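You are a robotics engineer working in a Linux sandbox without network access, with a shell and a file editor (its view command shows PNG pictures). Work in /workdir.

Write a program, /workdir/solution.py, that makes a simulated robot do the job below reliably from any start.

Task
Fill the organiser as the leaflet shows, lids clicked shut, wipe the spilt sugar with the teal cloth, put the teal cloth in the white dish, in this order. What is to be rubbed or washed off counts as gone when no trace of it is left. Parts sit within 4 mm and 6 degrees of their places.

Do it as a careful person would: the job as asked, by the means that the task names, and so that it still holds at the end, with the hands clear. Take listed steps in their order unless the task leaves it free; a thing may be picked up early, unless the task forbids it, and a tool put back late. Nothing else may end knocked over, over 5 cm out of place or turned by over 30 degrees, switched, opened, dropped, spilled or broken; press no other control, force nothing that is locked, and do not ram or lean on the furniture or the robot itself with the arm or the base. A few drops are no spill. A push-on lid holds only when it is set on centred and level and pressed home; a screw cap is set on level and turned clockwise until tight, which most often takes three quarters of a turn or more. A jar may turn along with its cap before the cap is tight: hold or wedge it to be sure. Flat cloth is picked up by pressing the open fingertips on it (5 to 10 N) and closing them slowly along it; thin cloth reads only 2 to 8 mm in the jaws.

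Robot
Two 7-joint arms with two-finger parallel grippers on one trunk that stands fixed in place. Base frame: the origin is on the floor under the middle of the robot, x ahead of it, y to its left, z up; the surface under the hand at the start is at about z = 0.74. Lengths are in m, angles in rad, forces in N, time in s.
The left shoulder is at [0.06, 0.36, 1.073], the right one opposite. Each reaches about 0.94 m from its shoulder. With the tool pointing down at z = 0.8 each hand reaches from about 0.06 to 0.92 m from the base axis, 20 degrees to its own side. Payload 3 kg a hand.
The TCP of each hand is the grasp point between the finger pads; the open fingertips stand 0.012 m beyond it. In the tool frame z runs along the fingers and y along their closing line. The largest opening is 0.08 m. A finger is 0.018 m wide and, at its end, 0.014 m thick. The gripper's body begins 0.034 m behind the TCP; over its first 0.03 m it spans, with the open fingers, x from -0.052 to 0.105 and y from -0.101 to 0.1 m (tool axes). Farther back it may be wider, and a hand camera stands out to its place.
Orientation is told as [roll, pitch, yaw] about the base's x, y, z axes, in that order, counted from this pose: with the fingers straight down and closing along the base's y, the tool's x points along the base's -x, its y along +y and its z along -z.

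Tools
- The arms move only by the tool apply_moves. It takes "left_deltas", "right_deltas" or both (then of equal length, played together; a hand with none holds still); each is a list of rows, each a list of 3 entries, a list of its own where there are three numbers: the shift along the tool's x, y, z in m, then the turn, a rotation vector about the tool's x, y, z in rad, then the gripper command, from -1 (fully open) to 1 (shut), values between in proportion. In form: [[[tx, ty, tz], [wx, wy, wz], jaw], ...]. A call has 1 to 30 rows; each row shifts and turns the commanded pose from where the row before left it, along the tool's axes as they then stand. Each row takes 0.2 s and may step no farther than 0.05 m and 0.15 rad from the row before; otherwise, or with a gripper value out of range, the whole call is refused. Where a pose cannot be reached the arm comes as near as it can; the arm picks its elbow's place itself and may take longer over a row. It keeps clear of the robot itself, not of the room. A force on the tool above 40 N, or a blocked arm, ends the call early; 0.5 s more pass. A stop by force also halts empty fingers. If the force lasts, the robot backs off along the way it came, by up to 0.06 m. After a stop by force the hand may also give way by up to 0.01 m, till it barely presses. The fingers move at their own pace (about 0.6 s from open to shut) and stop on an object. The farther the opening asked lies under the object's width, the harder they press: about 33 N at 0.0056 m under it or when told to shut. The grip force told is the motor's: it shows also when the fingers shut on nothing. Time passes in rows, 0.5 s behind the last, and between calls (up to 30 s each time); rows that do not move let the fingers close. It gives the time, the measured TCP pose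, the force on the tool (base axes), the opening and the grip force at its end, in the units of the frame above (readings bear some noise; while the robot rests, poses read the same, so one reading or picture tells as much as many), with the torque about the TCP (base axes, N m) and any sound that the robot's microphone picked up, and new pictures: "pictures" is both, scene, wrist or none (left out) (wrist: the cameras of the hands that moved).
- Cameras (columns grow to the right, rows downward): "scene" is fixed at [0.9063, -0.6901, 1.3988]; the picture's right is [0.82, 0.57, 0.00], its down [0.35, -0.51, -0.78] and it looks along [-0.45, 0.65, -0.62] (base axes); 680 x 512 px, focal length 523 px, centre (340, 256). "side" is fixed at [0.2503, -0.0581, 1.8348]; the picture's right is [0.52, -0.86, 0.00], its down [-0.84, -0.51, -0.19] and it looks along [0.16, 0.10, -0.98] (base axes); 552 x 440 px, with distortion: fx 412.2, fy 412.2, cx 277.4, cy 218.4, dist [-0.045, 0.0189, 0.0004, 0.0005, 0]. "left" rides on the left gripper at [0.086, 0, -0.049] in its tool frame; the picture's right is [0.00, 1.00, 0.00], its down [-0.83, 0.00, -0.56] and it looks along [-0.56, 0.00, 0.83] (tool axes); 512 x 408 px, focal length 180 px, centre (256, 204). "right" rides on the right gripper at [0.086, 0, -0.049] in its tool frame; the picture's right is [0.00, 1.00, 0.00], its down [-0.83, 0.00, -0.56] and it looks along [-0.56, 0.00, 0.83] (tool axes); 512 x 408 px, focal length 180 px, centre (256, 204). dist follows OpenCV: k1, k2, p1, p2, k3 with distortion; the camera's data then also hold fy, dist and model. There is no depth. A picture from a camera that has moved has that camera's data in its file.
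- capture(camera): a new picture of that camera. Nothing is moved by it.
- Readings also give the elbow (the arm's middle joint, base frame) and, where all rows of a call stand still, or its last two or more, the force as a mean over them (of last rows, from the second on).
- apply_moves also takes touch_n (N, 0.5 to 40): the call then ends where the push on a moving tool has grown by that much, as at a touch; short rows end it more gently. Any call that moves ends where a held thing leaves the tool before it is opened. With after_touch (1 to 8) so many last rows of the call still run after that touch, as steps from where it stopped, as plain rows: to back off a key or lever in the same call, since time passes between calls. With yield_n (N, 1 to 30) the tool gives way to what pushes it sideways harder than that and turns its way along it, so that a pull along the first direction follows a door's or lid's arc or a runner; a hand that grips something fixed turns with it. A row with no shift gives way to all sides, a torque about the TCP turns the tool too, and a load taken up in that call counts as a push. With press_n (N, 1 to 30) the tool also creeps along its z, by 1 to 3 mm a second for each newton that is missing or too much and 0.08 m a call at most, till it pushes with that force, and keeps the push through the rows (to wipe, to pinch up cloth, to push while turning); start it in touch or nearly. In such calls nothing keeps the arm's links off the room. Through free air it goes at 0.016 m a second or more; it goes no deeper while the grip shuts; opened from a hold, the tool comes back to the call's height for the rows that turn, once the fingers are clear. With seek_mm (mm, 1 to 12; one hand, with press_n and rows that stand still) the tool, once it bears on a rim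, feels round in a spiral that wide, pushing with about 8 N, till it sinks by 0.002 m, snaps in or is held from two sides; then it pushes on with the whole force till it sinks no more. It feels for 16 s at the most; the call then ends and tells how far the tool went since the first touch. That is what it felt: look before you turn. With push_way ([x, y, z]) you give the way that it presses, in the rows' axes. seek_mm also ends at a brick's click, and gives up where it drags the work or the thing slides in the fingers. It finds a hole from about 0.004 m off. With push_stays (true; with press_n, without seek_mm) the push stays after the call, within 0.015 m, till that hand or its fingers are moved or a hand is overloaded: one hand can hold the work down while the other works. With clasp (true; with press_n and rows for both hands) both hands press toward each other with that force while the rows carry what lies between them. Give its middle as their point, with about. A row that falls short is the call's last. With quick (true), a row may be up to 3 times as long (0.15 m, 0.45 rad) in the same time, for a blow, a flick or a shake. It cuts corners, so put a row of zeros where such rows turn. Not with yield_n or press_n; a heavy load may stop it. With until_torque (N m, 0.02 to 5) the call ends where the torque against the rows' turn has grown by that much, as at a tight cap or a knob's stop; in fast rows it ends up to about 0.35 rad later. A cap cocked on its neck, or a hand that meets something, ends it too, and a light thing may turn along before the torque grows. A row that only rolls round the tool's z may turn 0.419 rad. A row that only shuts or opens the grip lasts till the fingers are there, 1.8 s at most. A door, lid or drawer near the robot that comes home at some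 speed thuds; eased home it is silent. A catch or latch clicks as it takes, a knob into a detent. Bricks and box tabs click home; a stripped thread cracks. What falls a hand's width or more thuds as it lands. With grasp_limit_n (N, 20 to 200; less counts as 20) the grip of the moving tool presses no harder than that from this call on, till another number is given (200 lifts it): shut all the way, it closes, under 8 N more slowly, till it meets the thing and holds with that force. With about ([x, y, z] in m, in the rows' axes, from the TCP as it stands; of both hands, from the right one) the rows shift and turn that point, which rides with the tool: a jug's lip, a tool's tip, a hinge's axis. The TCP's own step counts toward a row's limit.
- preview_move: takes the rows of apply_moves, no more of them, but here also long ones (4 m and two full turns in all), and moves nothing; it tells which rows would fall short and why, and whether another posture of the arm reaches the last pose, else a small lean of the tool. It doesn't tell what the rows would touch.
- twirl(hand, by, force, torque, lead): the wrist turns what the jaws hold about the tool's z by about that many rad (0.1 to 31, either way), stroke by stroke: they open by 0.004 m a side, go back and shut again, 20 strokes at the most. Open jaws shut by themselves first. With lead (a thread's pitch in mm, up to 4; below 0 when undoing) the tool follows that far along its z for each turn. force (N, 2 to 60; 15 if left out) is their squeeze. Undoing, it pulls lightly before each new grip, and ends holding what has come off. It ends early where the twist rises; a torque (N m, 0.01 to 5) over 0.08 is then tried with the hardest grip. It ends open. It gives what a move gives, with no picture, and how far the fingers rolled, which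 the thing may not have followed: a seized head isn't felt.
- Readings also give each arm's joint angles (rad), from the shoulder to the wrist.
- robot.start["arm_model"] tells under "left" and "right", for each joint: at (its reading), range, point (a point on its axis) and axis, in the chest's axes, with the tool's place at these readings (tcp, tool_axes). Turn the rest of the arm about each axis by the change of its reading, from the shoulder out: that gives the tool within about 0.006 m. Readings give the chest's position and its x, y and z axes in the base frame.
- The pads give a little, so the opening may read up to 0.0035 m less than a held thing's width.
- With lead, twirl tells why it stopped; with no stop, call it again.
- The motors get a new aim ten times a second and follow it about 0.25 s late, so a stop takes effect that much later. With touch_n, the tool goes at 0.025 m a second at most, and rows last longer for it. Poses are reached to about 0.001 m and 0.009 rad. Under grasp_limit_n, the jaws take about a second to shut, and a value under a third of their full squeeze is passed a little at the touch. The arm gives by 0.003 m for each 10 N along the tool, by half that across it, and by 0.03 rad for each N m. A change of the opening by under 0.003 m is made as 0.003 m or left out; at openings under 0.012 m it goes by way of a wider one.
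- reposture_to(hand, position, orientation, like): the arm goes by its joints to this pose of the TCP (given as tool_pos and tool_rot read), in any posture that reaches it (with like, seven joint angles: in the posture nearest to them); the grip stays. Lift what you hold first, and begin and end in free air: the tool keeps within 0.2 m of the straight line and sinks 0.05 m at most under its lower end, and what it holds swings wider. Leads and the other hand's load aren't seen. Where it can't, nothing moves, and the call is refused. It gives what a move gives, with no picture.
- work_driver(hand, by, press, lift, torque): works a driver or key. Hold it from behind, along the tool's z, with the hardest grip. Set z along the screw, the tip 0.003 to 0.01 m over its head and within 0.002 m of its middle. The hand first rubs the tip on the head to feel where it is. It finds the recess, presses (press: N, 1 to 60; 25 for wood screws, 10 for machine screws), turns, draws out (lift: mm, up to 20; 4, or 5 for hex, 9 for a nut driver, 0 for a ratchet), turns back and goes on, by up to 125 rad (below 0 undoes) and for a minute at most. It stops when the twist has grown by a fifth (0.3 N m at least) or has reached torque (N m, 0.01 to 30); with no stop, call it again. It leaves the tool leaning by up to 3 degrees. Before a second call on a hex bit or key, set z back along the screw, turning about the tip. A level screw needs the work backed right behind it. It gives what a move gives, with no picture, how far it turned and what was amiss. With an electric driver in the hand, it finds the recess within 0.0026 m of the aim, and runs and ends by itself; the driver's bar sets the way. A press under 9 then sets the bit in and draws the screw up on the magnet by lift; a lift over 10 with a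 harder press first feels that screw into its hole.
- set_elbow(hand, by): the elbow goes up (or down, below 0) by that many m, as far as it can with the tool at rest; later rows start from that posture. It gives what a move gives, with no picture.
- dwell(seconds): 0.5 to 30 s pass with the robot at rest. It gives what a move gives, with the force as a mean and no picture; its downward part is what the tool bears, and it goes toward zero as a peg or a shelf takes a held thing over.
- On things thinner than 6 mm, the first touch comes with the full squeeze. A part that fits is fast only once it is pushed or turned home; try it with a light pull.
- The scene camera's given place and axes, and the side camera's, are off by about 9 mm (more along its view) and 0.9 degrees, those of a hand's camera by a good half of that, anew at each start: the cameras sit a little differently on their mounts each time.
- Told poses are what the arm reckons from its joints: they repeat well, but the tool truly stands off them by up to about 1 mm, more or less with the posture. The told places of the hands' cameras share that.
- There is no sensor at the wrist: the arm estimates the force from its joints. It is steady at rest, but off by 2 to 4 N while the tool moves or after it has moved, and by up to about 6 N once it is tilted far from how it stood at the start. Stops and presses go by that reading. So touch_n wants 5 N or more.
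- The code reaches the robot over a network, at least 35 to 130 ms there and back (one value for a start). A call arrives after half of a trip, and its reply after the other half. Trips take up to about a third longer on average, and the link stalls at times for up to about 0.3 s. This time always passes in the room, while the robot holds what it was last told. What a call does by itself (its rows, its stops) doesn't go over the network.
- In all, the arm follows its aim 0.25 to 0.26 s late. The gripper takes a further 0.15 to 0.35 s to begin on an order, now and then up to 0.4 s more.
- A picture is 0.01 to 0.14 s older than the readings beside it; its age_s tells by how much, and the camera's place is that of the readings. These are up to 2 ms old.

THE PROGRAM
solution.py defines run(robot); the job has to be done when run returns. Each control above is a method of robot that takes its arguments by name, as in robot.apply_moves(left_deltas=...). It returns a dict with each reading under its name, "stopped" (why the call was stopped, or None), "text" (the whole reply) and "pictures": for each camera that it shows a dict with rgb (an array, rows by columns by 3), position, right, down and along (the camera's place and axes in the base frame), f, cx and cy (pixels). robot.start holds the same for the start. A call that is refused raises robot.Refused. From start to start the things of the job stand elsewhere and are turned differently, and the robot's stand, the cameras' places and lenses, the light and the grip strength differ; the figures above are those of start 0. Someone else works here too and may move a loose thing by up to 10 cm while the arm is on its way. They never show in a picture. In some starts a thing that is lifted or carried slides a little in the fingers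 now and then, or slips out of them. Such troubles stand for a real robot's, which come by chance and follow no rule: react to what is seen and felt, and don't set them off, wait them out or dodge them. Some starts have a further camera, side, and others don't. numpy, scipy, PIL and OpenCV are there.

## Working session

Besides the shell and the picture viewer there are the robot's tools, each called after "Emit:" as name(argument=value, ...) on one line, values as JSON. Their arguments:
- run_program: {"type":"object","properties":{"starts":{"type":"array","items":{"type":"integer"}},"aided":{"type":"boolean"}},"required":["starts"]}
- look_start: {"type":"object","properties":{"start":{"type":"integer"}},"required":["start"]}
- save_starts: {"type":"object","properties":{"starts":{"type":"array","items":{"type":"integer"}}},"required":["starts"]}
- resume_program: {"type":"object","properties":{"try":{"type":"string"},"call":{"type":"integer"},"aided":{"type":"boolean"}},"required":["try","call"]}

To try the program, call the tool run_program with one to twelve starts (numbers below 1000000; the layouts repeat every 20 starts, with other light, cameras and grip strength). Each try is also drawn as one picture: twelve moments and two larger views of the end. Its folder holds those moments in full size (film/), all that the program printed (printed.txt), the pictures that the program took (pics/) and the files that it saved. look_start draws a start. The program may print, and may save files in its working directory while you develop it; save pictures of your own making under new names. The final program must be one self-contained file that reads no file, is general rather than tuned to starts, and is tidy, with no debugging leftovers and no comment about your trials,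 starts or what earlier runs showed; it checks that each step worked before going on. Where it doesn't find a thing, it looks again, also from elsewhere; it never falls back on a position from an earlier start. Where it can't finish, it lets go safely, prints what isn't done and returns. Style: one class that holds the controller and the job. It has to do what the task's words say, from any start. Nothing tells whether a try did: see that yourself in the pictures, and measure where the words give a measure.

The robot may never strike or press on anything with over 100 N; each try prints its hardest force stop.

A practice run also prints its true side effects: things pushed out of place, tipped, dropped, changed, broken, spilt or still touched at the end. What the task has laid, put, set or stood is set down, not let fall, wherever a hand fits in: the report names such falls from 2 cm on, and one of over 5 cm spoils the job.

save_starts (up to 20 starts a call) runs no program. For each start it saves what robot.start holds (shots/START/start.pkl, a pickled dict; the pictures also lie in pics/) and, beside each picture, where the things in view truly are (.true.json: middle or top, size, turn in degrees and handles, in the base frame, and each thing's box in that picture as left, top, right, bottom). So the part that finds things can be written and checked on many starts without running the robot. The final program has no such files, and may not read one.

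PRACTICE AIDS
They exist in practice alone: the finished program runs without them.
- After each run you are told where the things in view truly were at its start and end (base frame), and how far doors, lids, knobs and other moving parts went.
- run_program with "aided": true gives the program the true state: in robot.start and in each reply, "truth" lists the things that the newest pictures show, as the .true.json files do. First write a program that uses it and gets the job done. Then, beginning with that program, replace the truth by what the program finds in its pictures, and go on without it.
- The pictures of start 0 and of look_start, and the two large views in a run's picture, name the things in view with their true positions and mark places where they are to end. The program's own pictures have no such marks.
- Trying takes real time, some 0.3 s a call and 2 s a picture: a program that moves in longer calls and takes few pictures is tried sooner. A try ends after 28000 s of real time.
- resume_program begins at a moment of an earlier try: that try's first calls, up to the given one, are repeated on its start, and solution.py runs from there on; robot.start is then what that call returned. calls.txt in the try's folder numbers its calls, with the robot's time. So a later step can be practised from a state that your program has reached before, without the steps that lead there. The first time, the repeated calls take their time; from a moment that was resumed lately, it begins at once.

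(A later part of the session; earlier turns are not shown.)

```bash
cd /workdir && ls && wc -l src/*.py && cat src/a_geometry.py
```

```text
base.py
colstat.py
data.py
dev.py
exp.py
expcore.py
expmain.py
fitshape.py
fittray.py
layouts.py
mkc.py
mkcal.py
pics
runs
shots
solution.py
src
start0
swatch.py
t1.py
tmp
tp1.py
tv1.py
tv2.py
tv3.py
tv4.py
tv5.py
tv6.py
vt.py
  335 src/a_geometry.py
  319 src/b_vision.py
  188 src/c_planning.py
  842 total
"""Fill the table organiser, wipe up the spilt sugar and put the cloth in the dish.

Everything is found with the two hand cameras, which are first calibrated on the
organiser's tray. Lengths are in metres and angles in radians. A pose is a 4 x 4
matrix; a thing's own frame has its origin in the middle of its underside.
"""

import functools
import itertools
from types import SimpleNamespace

import cv2
import numpy as np
from scipy.ndimage import maximum_filter1d
from scipy.spatial import ConvexHull, cKDTree
from scipy.spatial.transform import Rotation

# ---------------------------------------------------------------------------- poses

FINGERS_DOWN = np.diag([-1.0, 1.0, -1.0, 1.0])


def pose_of(position=(0, 0, 0), roll=0.0, pitch=0.0, yaw=0.0):
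    """Pose from a position and turns about the base's x, y and z axes."""
    pose = np.eye(4)
    pose[:3, :3] = Rotation.from_euler("xyz", [roll, pitch, yaw]).as_matrix()
    pose[:3, 3] = position
    return pose


def tool_pose(position, yaw=0.0, tilt=0.0, roll=0.0):
    """Pose of a hand that points down, leaning by tilt about its closing line."""
    return pose_of(position, roll, tilt, yaw) @ FINGERS_DOWN


def small_motion(step):
    """Pose from a shift and a rotation vector."""
    pose = np.eye(4)
    pose[:3, :3] = Rotation.from_rotvec(step[3:]).as_matrix()
    pose[:3, 3] = step[:3]
    return pose


def shifted(pose, shift):
    moved = pose.copy()
    moved[:3, 3] += shift
    return moved


def raised(pose, height):
    return shifted(pose, (0, 0, height))


def inverse(pose):
    return np.linalg.inv(pose)


def transform(pose, points):
    return points @ pose[:3, :3].T + pose[:3, 3]


def heading(pose):
    return np.arctan2(pose[1, 0], pose[0, 0])


def wrapped(angle, period=2 * np.pi):
    return (angle + period / 2) % period - period / 2


def unit(vectors):
    return vectors / (np.linalg.norm(vectors, axis=-1, keepdims=True) + 1e-12)


# --------------------------------------------------------------------------- shapes

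def circle(radius, z, centre=(0, 0), count=36):
    angles = np.arange(count) * 2 * np.pi / count
    return np.column_stack([centre[0] + radius * np.cos(angles),
                            centre[1] + radius * np.sin(angles), np.full(count, z)])


def rectangle(length, width, z, centre=(0, 0)):
    corners = np.array([(1, 1), (-1, 1), (-1, -1), (1, -1)]) * (length / 2, width / 2)
    return np.column_stack([corners + centre, np.full(4, z)])


def along_loop(corners, spacing):
    """Evenly spaced points on a closed polygon, and the polygon's direction at each."""
    sides = np.roll(corners, -1, axis=0) - corners
    lengths = np.linalg.norm(sides, axis=1)
    ends = np.cumsum(lengths)
    count = max(4, round(ends[-1] / spacing))
    marks = (np.arange(count) + 0.5) * ends[-1] / count
    side = np.searchsorted(ends, marks)
    share = 1 - (ends[side] - marks) / lengths[side]
    return corners[side] + share[:, None] * sides[side], unit(sides[side])


def edge_samples(points, directions, face, other_face):
    """Rows of a point on an edge, the edge's direction and its two faces' normals."""
    return np.stack(np.broadcast_arrays(points, directions, face, other_face), axis=1)


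def rim(corners, facing=1):
    """Edge samples round the mouth of a hollow that opens up (1) or down (-1)."""
    points, directions = along_loop(corners, 0.004)
    return edge_samples(points, directions, (0, 0, facing), np.cross((0, 0, 1), directions))


def solid(*loops, colour=None, spacing=0.004):
    """Convex solid round some corner loops, with samples of its edges and shuffled surface."""
    corners = np.vstack(loops)
    hull = ConvexHull(corners)
    faces = hull.equations[:, :3]
    points, normals, edges = [], [], []
    for index, (triangle, face) in enumerate(zip(corners[hull.simplices], faces)):
        a, b, c = triangle
        steps = int(np.ceil(max(np.linalg.norm([b - a, c - a, c - b], axis=1)) / spacing * 2))
        u, v = np.triu_indices(steps + 1)
        points.append(a + np.outer(u / steps, b - a) + np.outer(1 - v / steps, c - a))
        normals.append(np.tile(face, (len(u), 1)))
        for start, end, neighbour in zip((b, c, a), (c, a, b), hull.neighbors[index]):
            if neighbour > index and face @ faces[neighbour] < 0.9999:
                count = max(1, round(np.linalg.norm(end - start) / spacing))
                marks = start + np.outer((np.arange(count) + 0.5) / count, end - start)
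                edges.append(edge_samples(marks, unit(end - start), face, faces[neighbour]))
    points, normals = np.vstack(points), np.vstack(normals)
    kept = np.unique(np.round(points / spacing).astype(int), axis=0, return_index=True)[1]
    kept = np.random.default_rng(0).permutation(kept)
    return SimpleNamespace(corners=corners, planes=np.unique(hull.equations.round(7), axis=0),
                           points=points[kept], normals=normals[kept], edges=np.vstack(edges),
                           colour=colour)


def block(length, width, bottom, top, colour=None, centre=(0, 0)):
    return solid(rectangle(length, width, bottom, centre),
                 rectangle(length, width, top, centre), colour=colour)


def lathed(*profile, colour=None):
    return solid(*(circle(radius, z) for radius, z in profile), colour=colour)


def cloud(*solids):
    """Points on the faces and edges of some solids."""
    sharp = [piece.edges[(piece.edges[:, 2] * piece.edges[:, 3]).sum(axis=1) < 0.9, 0]
             for piece in solids]
    return np.vstack([piece.points for piece in solids] + sharp)


def shape(*solids, rims=(), turn=0.0):
    """A thing made of solids; it looks the same after a turn by `turn` (0: any turn)."""
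    points = cloud(*solids)
    centre = (points.min(axis=0) + points.max(axis=0)) / 2
    return SimpleNamespace(solids=solids, rims=rims, turn=turn, points=points, centre=centre,
                           radius=np.linalg.norm(points - centre, axis=1).max(),
                           height=points[:, 2].max())


def cruet(body, cap):
    return shape(lathed((0.019, 0), (0.020, 0.003), (0.020, 0.0465), (0.0108, 0.0685), colour=body),
                 lathed((0.0147, 0.0685), (0.0147, 0.082), (0.010, 0.086), colour=cap))


TABLE = 0.74
TRAY_TOP = 0.018
POCKET_FLOOR = 0.006
SHAPES = {
    "tray": shape(block(0.148, 0.240, 0, TRAY_TOP, "birch"),
                  block(0.022, 0.022, 0.005, 0.008, "red", (-0.040, 0.078)),
                  block(0.022, 0.022, 0.005, 0.008, "yellow", (-0.040, 0.0)),
                  turn=2 * np.pi, rims=(
        rim(rectangle(0.061, 0.133, TRAY_TOP, (0.034, 0.043))),
        rim(circle(0.029, TRAY_TOP, (0.034, -0.078))),
        rim(circle(0.021, TRAY_TOP, (-0.040, 0.078))),
        rim(circle(0.021, TRAY_TOP, (-0.040, 0.0))),
        rim(circle(0.018, TRAY_TOP, (-0.040, -0.078))))),
    "leaflet": shape(solid(rectangle(0.193, 0.42, 0.004), rectangle(0.002, 0.42, 0.265, (0.055, 0)),
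                           colour="white", spacing=0.006), turn=2 * np.pi),
    "dish": shape(solid(*(circle(0.016, z, corner[:2], 16) for z in (0, 0.016)
                          for corner in rectangle(0.138, 0.128, 0)), colour="white"), turn=np.pi),
    "cloth": shape(block(0.11, 0.11, 0, 0.014, "teal"), turn=np.pi / 2),
    "holder": shape(block(0.131, 0.059, 0, 0.016, "black"),
                    block(0.123, 0.051, 0.016, 0.0295, "black"), turn=np.pi),
    "pack": shape(block(0.1115, 0.0405, 0, 0.045, "tissue"), turn=np.pi),
    "squeezed pack": shape(block(0.1115, 0.0375, 0, 0.045, "tissue"), turn=np.pi),
    "cover": shape(block(0.131, 0.0584, 0, 0.0436, "black"), turn=np.pi,
                   rims=(rim(circle(0.012, 0.0436) * (3.23, 1, 1)),)),
    "flask": shape(lathed((0.0265, 0), (0.028, 0.004), (0.028, 0.0945), colour="peach"),
                   lathed((0.028, 0.0945), (0.028, 0.112), colour="black"),
                   lathed((0.028, 0.112), (0.028, 0.120), colour="peach")),
    "soy": cruet("dark", "red"),
    "vinegar": cruet("amber", "yellow"),
    "pot": shape(lathed((0.0148, 0), (0.0168, 0.0015), (0.0168, 0.0445), colour="green"),
                 lathed((0.0143, 0.0445), (0.0143, 0.0535), colour="green"),
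                 lathed((0.011, 0.0535), (0.011, 0.061))),
    "cap": shape(lathed((0.0175, 0), (0.0175, 0.022), (0.015, 0.024), colour="white")),
}


LEAN_STEP = np.pi / 20
FROM_ABOVE = LEAN_STEP * np.arange(-6, 7)
FROM_BELOW = LEAN_STEP * np.array([-16, -15, -14, 14, 15, 16])


def grip(depth, width, x=0.0, y=0.0, yaw=0.0, leans=FROM_ABOVE, cost=0.0):
    """Where a part may be taken, with the fingertips reaching to the height `depth` on it."""
    return SimpleNamespace(depth=depth, width=width, x=x, y=y, yaw=yaw, leans=leans, cost=cost)


def box_grips(end, depth, width, depth_from_below, width_from_below):
    """A box is taken across its middle, or else near an end, also when it lies overturned."""
    return [grip(depth, width),
            *(grip(depth, width, x, cost=1.5) for x in (-end, end)),
            *(grip(depth_from_below, width_from_below, x, leans=FROM_BELOW) for x in (-end, end))]


def part(seat, grips, sink=TRAY_TOP - POCKET_FLOOR, base="tray", squeeze=40, lid=False):
    """A part's seat in the tray's frame, its grips, and how far it sinks into or over its base."""
    return SimpleNamespace(seat=pose_of(seat, yaw=np.pi / 2), grips=grips, sink=sink, base=base,
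                           squeeze=squeeze, lid=lid)


WALL_GRIPS = [grip(0.0195, 0.003, x, y, yaw, FROM_ABOVE[3:-3], cost=2.5) for x, y, yaw in (
    (0, 0.024, 0), (0, -0.024, 0), (0.060, 0, np.pi / 2), (-0.060, 0, np.pi / 2))]
PARTS = {  # in the leaflet's order
    "holder": part((0.034, 0.043, POCKET_FLOOR),
                   box_grips(0.048, 0.0195, 0.051, 0.020, 0.059) + WALL_GRIPS),
    "pack": part((0.034, 0.043, POCKET_FLOOR + 0.003), box_grips(0.040, 0.031, 0.041, 0.022, 0.041),
                 sink=0.027, base="holder", squeeze=20),
    "cover": part((0.034, 0.043, POCKET_FLOOR + 0.016), box_grips(0.048, 0.018, 0.059, 0.026, 0.059),
                  sink=0.033, base="holder", lid=True),
    "flask": part((0.034, -0.078, POCKET_FLOOR), [grip(0.093, 0.056)]),
    "soy": part((-0.040, 0.078, POCKET_FLOOR), [grip(0.067, 0.029)]),
    "vinegar": part((-0.040, 0.0, POCKET_FLOOR), [grip(0.067, 0.029)]),
    "pot": part((-0.040, -0.078, POCKET_FLOOR), [grip(0.029, 0.034)]),
    "cap": part((-0.040, -0.078, POCKET_FLOOR + 0.0445),
                [grip(0.0058, 0.035), grip(0.018, 0.035, leans=FROM_BELOW)],
                sink=0.017, base="pot", lid=True),
}

# ------------------------------------------------------------------------ the robot

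HANDS = {"left": 1, "right": -1}
SHOULDERS = {hand: np.array([0.06, 0.36 * side, 1.073]) for hand, side in HANDS.items()}
FULL_OPENING = 0.08
FINGERTIP = 0.012
CAMERA_TILT = 0.597
CAMERA_MOUNT = pose_of((0.086, 0, -0.0492), pitch=-CAMERA_TILT) @ pose_of(yaw=np.pi / 2)
PALM = solid(rectangle(0.044, 0.202, -0.034), rectangle(0.060, 0.204, -0.105), spacing=0.007)
HAND_POINTS = cloud(
    PALM,
    block(0.024, 0.032, -0.080, -0.044, centre=(-0.040, 0)),
    solid(rectangle(0.002, 0.03, -0.046, (0.094, 0)), rectangle(0.036, 0.03, -0.063, (0.091, 0)),
          rectangle(0.07, 0.014, -0.085, (0.062, 0))),
    solid(rectangle(0.09, 0.18, -0.105), rectangle(0.09, 0.18, -0.150), spacing=0.015))
FINGER = (block(0.018, 0.014, -0.005, FINGERTIP, centre=(0, 0.007)),
          solid(rectangle(0.018, 0.006, -0.005, (0, 0.011)),
                rectangle(0.021, 0.014, -0.022, (0, 0.020)),
                rectangle(0.021, 0.014, -0.036, (0, 0.020))))
FINGER_POINTS = cloud(*FINGER)
WRIST_POINTS = np.vstack([circle(0.07 * np.cos(angle), -0.07 * np.sin(angle), count=12)
                          for angle in (0, 0.5, 1, 1.4)])


def finger_poses(opening):
    """The two fingers' poses in the tool's frame."""
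    return pose_of((0, opening / 2, 0)), pose_of((0, -opening / 2, 0), yaw=np.pi)


def tip_depth(lean):
    """How far the fingertips of a leaning hand stand out beyond its TCP, downward."""
    return FINGERTIP * np.cos(lean) + 0.009 * abs(np.sin(lean)) * np.sign(np.cos(lean))


def hand_points(opening):
    """Points on the hand and its fingers, in the tool's frame."""
    return np.vstack([HAND_POINTS, *(transform(finger, FINGER_POINTS)
                                     for finger in finger_poses(opening))])


def wrist_centre(hand, pose):
    """About where the arm's wrist is when its tool stands at the pose."""
    along = pose[:3, 2]
    top = pose[:3, 3] - 0.207 * along
    inward = SHOULDERS[hand] - top
    return top + 0.088 * unit(inward - (inward @ along) * along)


def forearm_points(hand, pose):
    """Points on the wrist and the lower forearm, which rises toward a high elbow."""
    wrist = wrist_centre(hand, pose)
    centres = wrist + np.outer((0, 0.07, 0.14), unit(SHOULDERS[hand] + (0, 0, 0.3) - wrist))
    return (centres[:, None] + WRIST_POINTS).reshape(-1, 3)


def wrist_turn(hand, pose):
    """The tool's yaw, and how far it lies from the middle of the last joint's range."""
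    offset = pose[:3, 3] - SHOULDERS[hand]
    middle = np.arctan2(offset[1], offset[0]) - HANDS[hand] * np.pi / 4
    turn = wrapped(heading(pose @ FINGERS_DOWN) - middle)
    return middle + turn, turn


def strain(hand, pose):
    """Cost of the arm's posture at a pose: 0 when easy, infinite when out of reach."""
    reach = np.linalg.norm(wrist_centre(hand, pose) - SHOULDERS[hand])
    turn = abs(wrist_turn(hand, pose)[1])
    if reach > 0.712 or reach < 0.22 or turn > 2.75:
        return np.inf
    return (max(0, reach - 0.67) * 30 + max(0, 0.29 - reach) * 20 + max(0, turn - 2.2) * 2
            + 0.05 * turn)


def waypoints(hand, start, end, pace, turn_pace=0.14):
    """Poses from start to end on a straight line, turning the way the wrist can."""
    def coordinates(pose):
        roll, tilt, _ = Rotation.from_matrix((pose @ FINGERS_DOWN)[:3, :3]).as_euler("xyz")
        return np.array([*pose[:3, 3], wrist_turn(hand, pose)[0], tilt, roll])

    first, change = coordinates(start), coordinates(end) - coordinates(start)
    if abs(wrapped(change[3])) < 0.3:
        change[3] = wrapped(change[3])
    count = int(np.ceil(max(np.linalg.norm(change[:3]) / pace,
                            np.linalg.norm(change[3:]) / turn_pace, 1e-6)))
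    return [tool_pose(step[:3], *step[3:])
            for step in first + np.outer(np.arange(1, count + 1) / count, change)]


def deltas(poses, jaw):
    """The rows of a move that leads through the poses."""
    steps = [inverse(before) @ after for before, after in zip(poses, poses[1:])]
    return [[step[:3, 3].tolist(), Rotation.from_matrix(step[:3, :3]).as_rotvec().tolist(), jaw]
            for step in steps]
```

```bash
cd /workdir && cat src/b_vision.py
```

```text
# ------------------------------------------------------------------------- pictures

TABLE_COLOUR = np.array([147.0, 110.0, 41.0])
COLOURS = {  # RGB in light and in shade, in a picture that is balanced on the table top
    "wood": ((145, 106, 30), (150, 113, 45), (160, 127, 62), (100, 73, 22)),
    "birch": ((92, 71, 40), (119, 100, 67), (161, 140, 98), (70, 56, 34)),
    "white": ((102, 90, 73), (115, 107, 94), (136, 139, 135), (185, 189, 184)),
    "tissue": ((114, 108, 96), (101, 147, 162), (140, 148, 148), (141, 171, 182), (196, 205, 208),
               (70, 100, 110)),
    "black": ((12, 12, 12), (22, 18, 14), (25, 25, 24), (42, 44, 45)),
    "peach": ((121, 87, 54), (112, 94, 69), (105, 95, 78), (130, 97, 69)),
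    "dark": ((41, 29, 11), (47, 32, 7), (42, 33, 20), (45, 39, 33)),
    "amber": ((88, 51, 9), (88, 54, 22), (89, 61, 38), (62, 37, 10)),
    "yellow": ((125, 101, 19), (163, 140, 37), (179, 157, 61)),
    "red": ((85, 25, 20), (123, 32, 29), (125, 46, 44), (151, 70, 69)),
    "green": ((35, 52, 27), (47, 54, 27), (41, 65, 38)),
    "teal": ((20, 71, 74), (19, 90, 95), (13, 45, 44), (35, 95, 98)),
}
CHANNEL = {colour: index for index, colour in enumerate(COLOURS)}
VOXEL = 0.006
FIXED = (0, 0, 0, 0, 0, 0)


def colour_features(rgb):
    """Two hues and a brightness, each in units of its usual scatter."""
    red, green, blue = np.moveaxis(np.log(np.asarray(rgb, np.float32) + 20), -1, 0)
    return np.stack([(red - green) / 0.04, (blue - green) / 0.1, (red + green + blue) / 0.75], -1)


def colour_odds(image):
    """For each pixel, how likely it is to show each of the colours."""
    swatches = colour_features(np.vstack(list(COLOURS.values())))
    owners = np.repeat(np.eye(len(COLOURS), dtype=np.float32),
                       [len(shades) for shades in COLOURS.values()], axis=0)
    features = colour_features(image).reshape(-1, 3)
    squares = (features ** 2).sum(axis=1)[:, None] - 2 * features @ swatches.T
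    likeness = np.square(np.square(6 / (6 + squares + (swatches ** 2).sum(axis=1)))) @ owners
    odds = likeness / (likeness.sum(axis=1, keepdims=True) + 1e-4)
    return odds.reshape(*image.shape[:2], -1)


def table_colour(rgb):
    """The median colour of a picture's wooden pixels, or None if it has too few."""
    red, green, blue = np.moveaxis(rgb.astype(float), -1, 0)
    wooden = (red > 40) & (blue < 0.5 * red) & (green > 0.6 * red) & (green < 0.92 * red)
    return np.median(rgb[wooden], axis=0) if wooden.sum() > 2000 else None


def make_view(hand, picture, balance, opening, correction):
    """A hand camera's picture with all that is needed to measure in it."""
    told = pose_of(picture["position"])
    told[:3, :3] = Rotation.from_matrix(
        np.column_stack([picture["right"], picture["down"], picture["along"]])).as_matrix()
    image = cv2.GaussianBlur(picture["rgb"].astype(np.float32), (0, 0), 0.6)
    image *= np.float32(TABLE_COLOUR / balance)
    view = SimpleNamespace(hand=hand, told=told, tool=told @ inverse(CAMERA_MOUNT), image=image,
                           odds=colour_odds(image), opening=opening, focal=picture["f"],
                           centre=np.array([picture["cx"], picture["cy"]]) - 0.5)
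    correct_view(view, correction)
    return view


def correct_view(view, correction):
    """Place the camera on its mount and mask what its own hand covers (None: not known yet)."""
    view.pose = view.told if correction is None else view.told @ correction
    view.clear = np.ones(view.image.shape[:2], np.float32)
    covers = [transform(finger, piece.corners)
              for finger in finger_poses(view.opening) for piece in FINGER] + [PALM.points]
    for points in covers:
        pixels = project(view, transform(view.tool, points))
        outline = cv2.convexHull(pixels[pixels[:, 1] > 0].round().astype(np.int32))
        cv2.fillConvexPoly(view.clear, outline, 0)
        cv2.polylines(view.clear, [outline], True, 0, 40 if correction is None else 9)


def project(view, points):
    """Pixels of points; those behind the camera land far outside the picture."""
    local = transform(inverse(view.pose), points)
    pixels = view.centre + view.focal * local[..., :2] / np.maximum(local[..., 2:], 1e-3)
    return np.where(local[..., 2:] > 0.01, pixels, -1e4).astype(np.float32)


def sample(image, pixels):
    """An image's values at a two-dimensional array of pixels; zero outside it."""
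    return cv2.remap(image, pixels.astype(np.float32), None, cv2.INTER_LINEAR)


def hidden(points, eye, name, pose, margin):
    """Which points a thing, grown by the margin, hides from the eye."""
    model = SHAPES[name]
    points, eye = transform(inverse(pose), points), transform(inverse(pose), eye)
    near = np.linalg.norm(np.cross(unit(points - eye), model.centre - eye), axis=1)
    near = np.flatnonzero(near < model.radius + 0.003)
    result = np.zeros(len(points), bool)
    for piece in model.solids if len(near) else ():
        normals, offsets = piece.planes[:, :3], piece.planes[:, 3] - margin
        start, end = points[near] @ normals.T + offsets, normals @ eye + offsets
        crossing = start / (start - end + 1e-12)
        enter = np.where(start > end, crossing, 0).max(axis=1, initial=0)
        leave = np.where(start < end, crossing, 1).min(axis=1, initial=1)
        result[near] |= enter < leave
    return result


def in_sight(view, points, scene, own=None):
    """Which points the view shows, past the hand and past the things of the scene."""
    shown = sample(view.clear, project(view, points)[None])[0] > 0.99
    for name, pose in scene.items():
        shown[shown] = ~hidden(points[shown], view.pose[:3, 3], name, pose,
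                               -0.0007 if name == own else 0.0005)
    return shown


# --------------------------------------------------------------- searching by colour

def colour_volume(views, low, high):
    """For each voxel of a box, the mean odds of each colour over the views that show it."""
    axes = [np.arange(start, end, VOXEL) for start, end in zip(low, high)]
    grid = np.stack(np.meshgrid(*axes, indexing="ij"), axis=-1)
    total = np.zeros((len(grid), grid[0].size // 3, len(COLOURS) + 1), np.float32)
    for view in views:
        layers = np.dstack([view.odds * view.clear[..., None], view.clear])
        total += sample(layers, project(view, grid.reshape(len(grid), -1, 3)))
    odds = (total[..., :-1] / (total[..., -1:] + 0.05)).reshape(*grid.shape[:3], -1)
    return SimpleNamespace(grid=grid[:, :, 0], odds=np.ascontiguousarray(odds.transpose(3, 2, 0, 1)))


def table_outline(volume):
    """The corners of the smallest rectangle round the largest wooden patch."""
    wood = (volume.odds[CHANNEL["wood"], 0] > 0.6).astype(np.uint8)
    _, labels, stats, _ = cv2.connectedComponentsWithStats(cv2.erode(wood, None))
    patch = volume.grid[labels == 1 + stats[1:, cv2.CC_STAT_AREA].argmax()]
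    return cv2.boxPoints(cv2.minAreaRect(np.float32(1000 * patch[:, :2]))) / 1000


def inset(outline, points):
    """How far points lie inside a convex outline, seen from above."""
    sides = ConvexHull(outline).equations
    return -(points[..., :2] @ sides[:, :2].T + sides[:, 2]).max(axis=-1)


def colour_probes(name):
    """Points where a thing makes a colour likely (weight over 0) or unlikely (under 0)."""
    if name == "leaflet":
        return [(along_loop(rectangle(0.193 + 0.02 * sign, 0.42 + 0.02 * sign, 0), 0.01)[0],
                 "wood", sign) for sign in (-1, 1)]
    probes = []
    pieces = [piece for piece in SHAPES[name].solids if piece.colour]
    for piece in pieces:
        body = piece.points[:200] - 0.002 * piece.normals[:200]
        shell = piece.points[:200] + 0.011 * piece.normals[:200]
        for other in SHAPES[name].solids:
            shell = shell[(shell @ other.planes[:, :3].T + other.planes[:, 3]).max(axis=1) > 0.006]
        probes += [(body, piece.colour, 1 / len(pieces)), (shell, piece.colour, -0.7 / len(pieces))]
    return probes


def colour_match(volume, probes, rest):
    """How well a thing that rests like this matches the volume, at each of its places."""
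    layers, rows, columns = volume.odds.shape[1:]
    score = np.zeros((rows, columns), np.float32)
    for points, colour, weight in probes:
        cells = np.round(transform(rest, points) / VOXEL).astype(int)
        cells = cells[(cells[:, 2] >= 0) & (cells[:, 2] < layers)
                      & (np.abs(cells[:, :2]) < (rows, columns)).all(axis=1)]
        for row, column, layer in cells:
            source = volume.odds[CHANNEL[colour], layer,
                                 max(0, row):rows + row, max(0, column):columns + column]
            score[max(0, -row):rows - row, max(0, -column):columns - column] += (
                source * np.float32(weight / len(cells)))
    return score


def likely_poses(volume, name, rests, allowed, count):
    """The best matching poses of a thing, at some distance from each other."""
    probes = colour_probes(name)
    scores = np.stack([colour_match(volume, probes, rest) for rest in rests]) * allowed
    poses = []
    while len(poses) < count and scores.max() > 0.03:
        rest, row, column = np.unravel_index(scores.argmax(), scores.shape)
        poses.append(shifted(rests[rest], volume.grid[row, column]))
        distance = np.linalg.norm(volume.grid - volume.grid[row, column], axis=-1)
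        scores[:, distance < 0.5 * SHAPES[name].radius] = 0
    return poses


# ----------------------------------------------------------------- fitting by edges

def visible_edges(view, name, scene):
    """Samples of the edges of a thing that a view shows, with their colour channels.

    The channel is -1 where the edge isn't part of the outline of a coloured solid.
    """
    model, pose = SHAPES[name], scene[name]
    eye = transform(inverse(pose), view.pose[:3, 3])
    found, channels = [], []
    for edges, colour in ([(piece.edges, piece.colour) for piece in model.solids]
                          + [(edges, None) for edges in model.rims]):
        facing = np.einsum("nij,nj->ni", edges[:, 2:], unit(eye - edges[:, 0]))
        outline = facing.prod(axis=1) < 0
        crease = (facing.min(axis=1) > 0.2) & ((edges[:, 2] * edges[:, 3]).sum(axis=1) < 0.5)
        found.append(edges[outline | crease])
        channels.append(np.where(outline, CHANNEL.get(colour, -1), -1)[outline | crease])
    edges, channels = np.vstack(found), np.concatenate(channels)
    shown = in_sight(view, transform(pose, edges[:, 0]), scene, own=name)
    return edges[shown], channels[shown]


def match_edges(view, name, scene, reach):
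    """Look for a thing's edges within some pixels of where the scene has them."""
    edges, channels = visible_edges(view, name, scene)
    if len(edges) < 8:
        return None
    pose = scene[name]
    points = transform(pose, edges[:, 0])
    pixels = project(view, points)
    along = unit(project(view, transform(pose, edges[:, 0] + 0.001 * edges[:, 1])) - pixels)
    outward = project(view, transform(pose, edges[:, 0] + 0.001 * (edges[:, 2] + edges[:, 3])))
    normals = along[:, ::-1] * (1, -1)
    normals *= np.where(((outward - pixels) * normals).sum(axis=1) < 0, -1, 1)[:, None]

    offsets = np.arange(-2 * reach - 4, 2 * reach + 5) / 2
    line = pixels[:, None] + offsets[:, None] * normals[:, None]
    profile = sum(sample(view.image, line + side * along[:, None]) for side in (-1, 0, 1)) / 3
    slope = np.linalg.norm(profile[:, 4:] - profile[:, :-4], axis=-1)[:, 1:-1]
    strength = slope[:, 1:-1] / (profile[:, 4:-4].mean(axis=-1) + 40)
    odds = sample(view.odds, line)[np.arange(len(line)), :, channels]
    strength *= np.where(channels[:, None] < 0, 0.5,
                         0.3 + np.maximum(0, odds[:, :-8] - odds[:, 8:]))
    strength *= (slope[:, 1:-1] >= slope[:, :-2]) & (slope[:, 1:-1] >= slope[:, 2:])
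    strength *= (sample(view.clear, line[:, 4:-4]) > 0.99)
    strength /= strength + 0.12

    offsets = offsets[4:-4]
    best = (strength * np.exp(-(offsets / reach) ** 2)).argmax(axis=1)
    rows = np.arange(len(best))
    before, peak, after = (slope[rows, best + step] for step in range(3))
    fraction = np.clip((after - before) / (2 * (2 * peak - before - after) + 1e-6), -0.5, 0.5)
    local = transform(inverse(view.pose), points)
    gradient = np.column_stack([normals, -(normals * local[:, :2]).sum(axis=1) / local[:, 2]])
    return SimpleNamespace(points=points, shift=offsets[best] + fraction / 2,
                           strength=strength[rows, best],
                           gradient=gradient * view.focal / local[:, 2:] @ view.pose[:3, :3].T)


def edge_rates(match, frame):
    """How the edges move in the picture as the thing shifts and turns in a frame."""
    gradient = match.gradient @ frame[:3, :3]
    return np.hstack([gradient, np.cross(transform(inverse(frame), match.points), gradient)])


def robust_step(rates, shifts, strengths, slack, taken, scale):
    """The step that best explains the edges' shifts, held back by the slack of each unknown."""
    rates, step = rates * slack, np.zeros(len(slack))
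    taken = taken / np.where(slack > 0, slack, 1)
    for widening in (3, 1.5, 1, 1):
        misses = (shifts - rates @ step) / (scale * widening)
        weighted = rates.T * (strengths ** 2 / (1 + misses ** 2) ** 2)
        step = np.linalg.solve(weighted @ rates + np.eye(len(slack)), weighted @ shifts - taken)
    return step * slack


def agreement(views, name, scene):
    """The share of a thing's edges that the views show in place, and how many were tested."""
    matches = [match for view in views if (match := match_edges(view, name, scene, 2))]
    if not matches:
        return 0.0, 0
    hits = np.concatenate([match.strength * np.exp(-match.shift ** 2 / 2) for match in matches])
    return hits.sum() / (len(hits) + 10), len(hits)


def colouring(views, name, scene):
    """The share of a thing's surface that has its colour in the views."""
    pose, hits = scene[name], [np.zeros(10)]
    for view, piece in itertools.product(views, SHAPES[name].solids):
        points = transform(pose, piece.points[:200])
        facing = (piece.normals[:200] @ pose[:3, :3].T * unit(view.pose[:3, 3] - points)).sum(axis=1)
        points = points[(facing > 0.25) & in_sight(view, points, scene, own=name)]
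        if piece.colour and len(points):
            hits.append(sample(view.odds, project(view, points)[None])[0, :, CHANNEL[piece.colour]])
    return np.concatenate(hits).mean()


def fit_scene(views, scene, slacks, reaches, camera_slack=FIXED, axes=np.eye(4)):
    """Move some things of a scene till their edges lie on those in the views.

    slacks: for each such thing, how far it may be off along and about the axes. With a
    camera_slack the camera moves on its mount as well. Returns the scene and that move.
    """
    scene, camera = dict(scene), np.eye(4)
    views = [SimpleNamespace(**vars(view)) for view in views]
    slack = np.concatenate([camera_slack, *slacks.values()], dtype=float)
    taken = np.zeros(len(slack))
    for reach in reaches:
        frames = [shifted(axes, transform(scene[name], SHAPES[name].centre) - axes[:3, 3])
                  for name in slacks]
        rates, matches = [], []
        for view, (index, name) in itertools.product(views, enumerate(slacks)):
            if match := match_edges(view, name, scene, reach):
                rows = np.zeros((len(match.shift), len(slacks) + 1, 6))
                rows[:, 0] = -edge_rates(match, view.pose)
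                rows[:, 1 + index] = edge_rates(match, frames[index])
                rates.append(rows.reshape(len(rows), -1))
                matches.append(match)
        if not matches:
            break
        step = robust_step(np.vstack(rates), np.concatenate([match.shift for match in matches]),
                           np.concatenate([match.strength for match in matches]),
                           slack, taken, reach / 3)
        taken += step
        camera_motion, *motions = map(small_motion, step.reshape(-1, 6))
        camera = camera @ camera_motion
        for view in views:
            view.pose = view.pose @ camera_motion
        for name, frame, motion in zip(slacks, frames, motions):
            scene[name] = frame @ motion @ inverse(frame) @ scene[name]
    return scene, camera
```

```bash
cd /workdir && cat src/c_planning.py
```

```text
# ------------------------------------------------------------------------- planning

CELL = 0.002
GAP_COSTS = {0.004: 4.0, 0.006: 2.0, 0.010: 0.8, 0.016: 0.25, 0.024: 0.0}
ABOVE_PARTS = TABLE + 0.125


def cells_of(points):
    """Row and column of the terrain's cells under some points."""
    cells = ((points[..., :2] + (0, 1)) / CELL).astype(int)
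    return np.clip(cells[..., 0], 0, 699), np.clip(cells[..., 1], 0, 999)


def terrain_of(scene, *without):
    """Maps of the scene's heights, with the things widened by each of the gaps in turn."""
    heights = np.full((700, 1000), TABLE, np.float32)
    for name in scene.keys() - without:
        points = transform(scene[name], SHAPES[name].points)
        np.maximum.at(heights, cells_of(points), points[:, 2])
    discs = [cv2.getStructuringElement(cv2.MORPH_ELLIPSE, (2 * round(gap / CELL) + 1,) * 2)
             for gap in GAP_COSTS]
    return np.dstack([cv2.dilate(heights, disc) for disc in discs])


def headroom(terrain, hand, pose, body):
    """How far a body that rides on the tool stays over the terrain, for each of the gaps."""
    points = np.vstack([transform(pose, body), forearm_points(hand, pose)])
    return (points[:, 2:] - terrain[cells_of(points)]).min(axis=0)


def pose_cost(terrain, hand, pose, body):
    """Cost of coming straight down to a pose: infinite if it is out of reach or blocked."""
    cost = max(strain(hand, raised(pose, height)) for height in (0, 0.1))
    if cost == np.inf:
        return cost
    clear = headroom(terrain, hand, pose, body) > 0.0025
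    lean = np.arccos(np.clip(-pose[2, 2], -1, 1))
    return cost + 0.75 * lean + min(itertools.compress(GAP_COSTS.values(), clear), default=np.inf)


def route(terrain, table, hand, start, end, body, floor):
    """The poses of a low way from start to end that clears the terrain and a floor."""
    line = [start, *waypoints(hand, start, end, 0.025)]
    sideways = unit(np.cross((0, 0, 1), end[:3, 3] - start[:3, 3]))
    terrain, ways = np.maximum(terrain[..., -1:], floor), []
    for bend in (0, -0.06, 0.06, -0.12, 0.12):
        way = [shifted(pose, sideways * bend * np.sin(angle))
               for pose, angle in zip(line, np.linspace(0, np.pi, len(line)))]
        heights = maximum_filter1d([
            pose[2, 3] + max(0, 0.018 - headroom(terrain, hand, pose, body)[0]) for pose in way], 3)
        heights = np.minimum(np.maximum.accumulate(heights),
                             np.maximum.accumulate(heights[::-1])[::-1])
        way = [raised(pose, height - pose[2, 3]) for pose, height in zip(way, heights)]
        overhang = 0 if table is None else max(0, *(0.06 - inset(table, pose[:3, 3]) for pose in way))
        ways.append((heights.mean() + 0.15 * abs(bend) + 2 * overhang
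                     + 0.03 * max(min(10, strain(hand, pose)) for pose in way), way))
    return [*min(ways, key=lambda entry: entry[0])[1], end]


def viewpoints(terrain, hand, point, angles):
    """Poses from which the hand's camera looks at a point; angles: turn, lean and distance."""
    outward = (point - SHOULDERS[hand]) * (1, 1, 0)
    easiest = unit(outward) * 0.5 - outward
    terrain, poses = np.maximum(terrain, ABOVE_PARTS), []
    for turn, lean, distance in angles:
        tool = tool_pose((0, 0, 0), np.arctan2(outward[1], outward[0]) + turn, lean)
        camera = tool @ CAMERA_MOUNT
        tool = shifted(tool, point - distance * camera[:3, 2] - camera[:3, 3])
        choices = (shifted(tool, share * easiest + (0, 0, rise))
                   for share in (0, 0.25, 0.5, 0.75, 1) for rise in (0, 0.04, 0.08))
        poses += itertools.islice((
            pose for pose in choices if strain(hand, pose) < 1
            and headroom(terrain, hand, pose, hand_points(FULL_OPENING))[-1] > 0.02), 1)
    return poses


def spins(name, step=np.pi / 18):
    """The turns about its upright axis that leave a thing looking the same."""
    return [pose_of(yaw=yaw) for yaw in np.arange(0, 2 * np.pi - 0.01, SHAPES[name].turn or step)]


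def rests(name, step, turns=((0, 0),)):
    """The ways a thing can rest on a floor at height 0, given as rolls and pitches."""
    poses = []
    for roll, pitch in turns:
        period = (SHAPES[name].turn or step) if np.sin(roll + pitch) ** 2 < 0.5 else 2 * np.pi
        for yaw in np.arange(0, period - 0.01, step):
            pose = pose_of(roll=roll, pitch=pitch, yaw=yaw)
            middle = transform(pose, SHAPES[name].centre)
            lowest = transform(pose, SHAPES[name].points)[:, 2].min()
            poses.append(shifted(pose, (-middle[0], -middle[1], -lowest)))
    return poses


@functools.cache
def holds(name):
    """The tool's poses in a part's frame at which the hand can hold it."""
    surface, found = cKDTree(SHAPES[name].points), []
    for way in PARTS[name].grips:
        for lean in way.leans:
            pose = tool_pose((way.x, way.y, way.depth + tip_depth(lean)), way.yaw, lean)
            if surface.query(transform(pose, HAND_POINTS))[0].min() > 0.004:
                margin = 0.024 if way.width > 0.01 else 0.016
                found.append(SimpleNamespace(
                    pose=pose, width=way.width, cost=way.cost,
                    wide=min(FULL_OPENING, way.width + margin), narrow=way.width + 0.012))
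    return found


def grasps(terrain, name, pose, wide):
    """For each hand and hold, the best few tool poses on a part at this pose, with their costs."""
    found = {}
    for index, hold in enumerate(holds(name)):
        body = hand_points(hold.wide if wide else hold.narrow)
        for spin in spins(name):
            tool = pose @ spin @ hold.pose
            if abs(tool[2, 1]) > 0.12 + 0.2 * (SHAPES[name].turn > 0) or tool[2, 2] > -0.57:
                continue
            for hand in HANDS:
                if (cost := pose_cost(terrain, hand, tool, body)) < np.inf:
                    found.setdefault((hand, index), []).append((cost, tool))
    return {key: sorted(tools, key=lambda entry: entry[0])[:5] for key, tools in found.items()}


def transfers(name, picks, places, extra_cost=0.0, seat=False):
    """Plans that take a part from one of the picks to one of the places in the same hold."""
    plans = []
    for hand, index in sorted(picks.keys() & places.keys()):
        hold = holds(name)[index]
        for (pick_cost, pick), (place_cost, place) in itertools.product(picks[hand, index],
                                                                        places[hand, index]):
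            turn = abs(wrist_turn(hand, pick)[0] - wrist_turn(hand, place)[0])
            plans.append(SimpleNamespace(
                name=name, hand=hand, hold=hold, pick=pick, place=place, seat=seat,
                key=(name, hand, index),
                cost=pick_cost + place_cost + hold.cost + 0.1 * turn + extra_cost))
    return plans


def free_spots(terrain, table, start, end, radius, count):
    """Some bare places on the table, as near as may be to the way from start to end."""
    grid = np.mgrid[0.2:1:0.02, -0.7:0.7:0.02, TABLE:1].reshape(3, -1).T
    disc = np.vstack([circle(radius * share, 0, count=16) for share in (0, 0.33, 0.67, 1)])
    bare = terrain[cells_of(grid[:, None] + disc)][..., -1].max(axis=1) < TABLE + 0.001
    grid, spots = grid[bare & (inset(table, grid) > radius + 0.04)], []
    detours = 1.2 * np.linalg.norm(grid - start, axis=1) + np.linalg.norm(grid - end, axis=1)
    for spot in grid[detours.argsort()]:
        if len(spots) < count and all(np.linalg.norm(spot - other) > 0.07 for other in spots):
            spots.append(spot)
    return spots


def seat_of(scene, name):
    return scene["tray"] @ PARTS[name].seat


def seat_terrain(scene, name):
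    """The terrain round a part's seat, without the parts that are stacked there."""
    seat = PARTS[name].seat[:2, 3]
    stack = itertools.takewhile(name.__ne__, PARTS)
    return terrain_of(scene, name, *(other for other in stack if (PARTS[other].seat[:2, 3] == seat).all()))


def seat_plans(scene, name):
    """Plans that take a part straight to its seat."""
    picks = grasps(terrain_of(scene, name), name, scene[name], wide=True)
    places = grasps(seat_terrain(scene, name), name, seat_of(scene, name), wide=False)
    return transfers(name, picks, places, seat=True)


def relay_plans(scene, table, name):
    """Plans that set a part down where it can be taken anew: by the other hand, or righted."""
    terrain, seat = terrain_of(scene, name), seat_of(scene, name)
    picks = grasps(terrain, name, scene[name], wide=True)
    seats = grasps(seat_terrain(scene, name), name, seat, wide=False)
    middle = transform(scene[name], SHAPES[name].centre)
    overturned = scene[name][2, 2] < -0.7
    goals = rests(name, np.pi / 6, ((0, np.pi / 2), (0, -np.pi / 2)) if overturned else ((0, 0),))
    plans = []
    for spot in free_spots(terrain, table, middle, seat[:3, 3], SHAPES[name].radius, 10):
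        for goal in goals:
            places = grasps(terrain, name, shifted(goal, spot), wide=True)
            onward = min((plan.cost for plan in transfers(name, places, seats)), default=20)
            if onward < 20 or scene[name][2, 2] < 0.9:
                plans += transfers(name, picks, places, onward + 3 * np.linalg.norm(spot - middle))
    return plans
```

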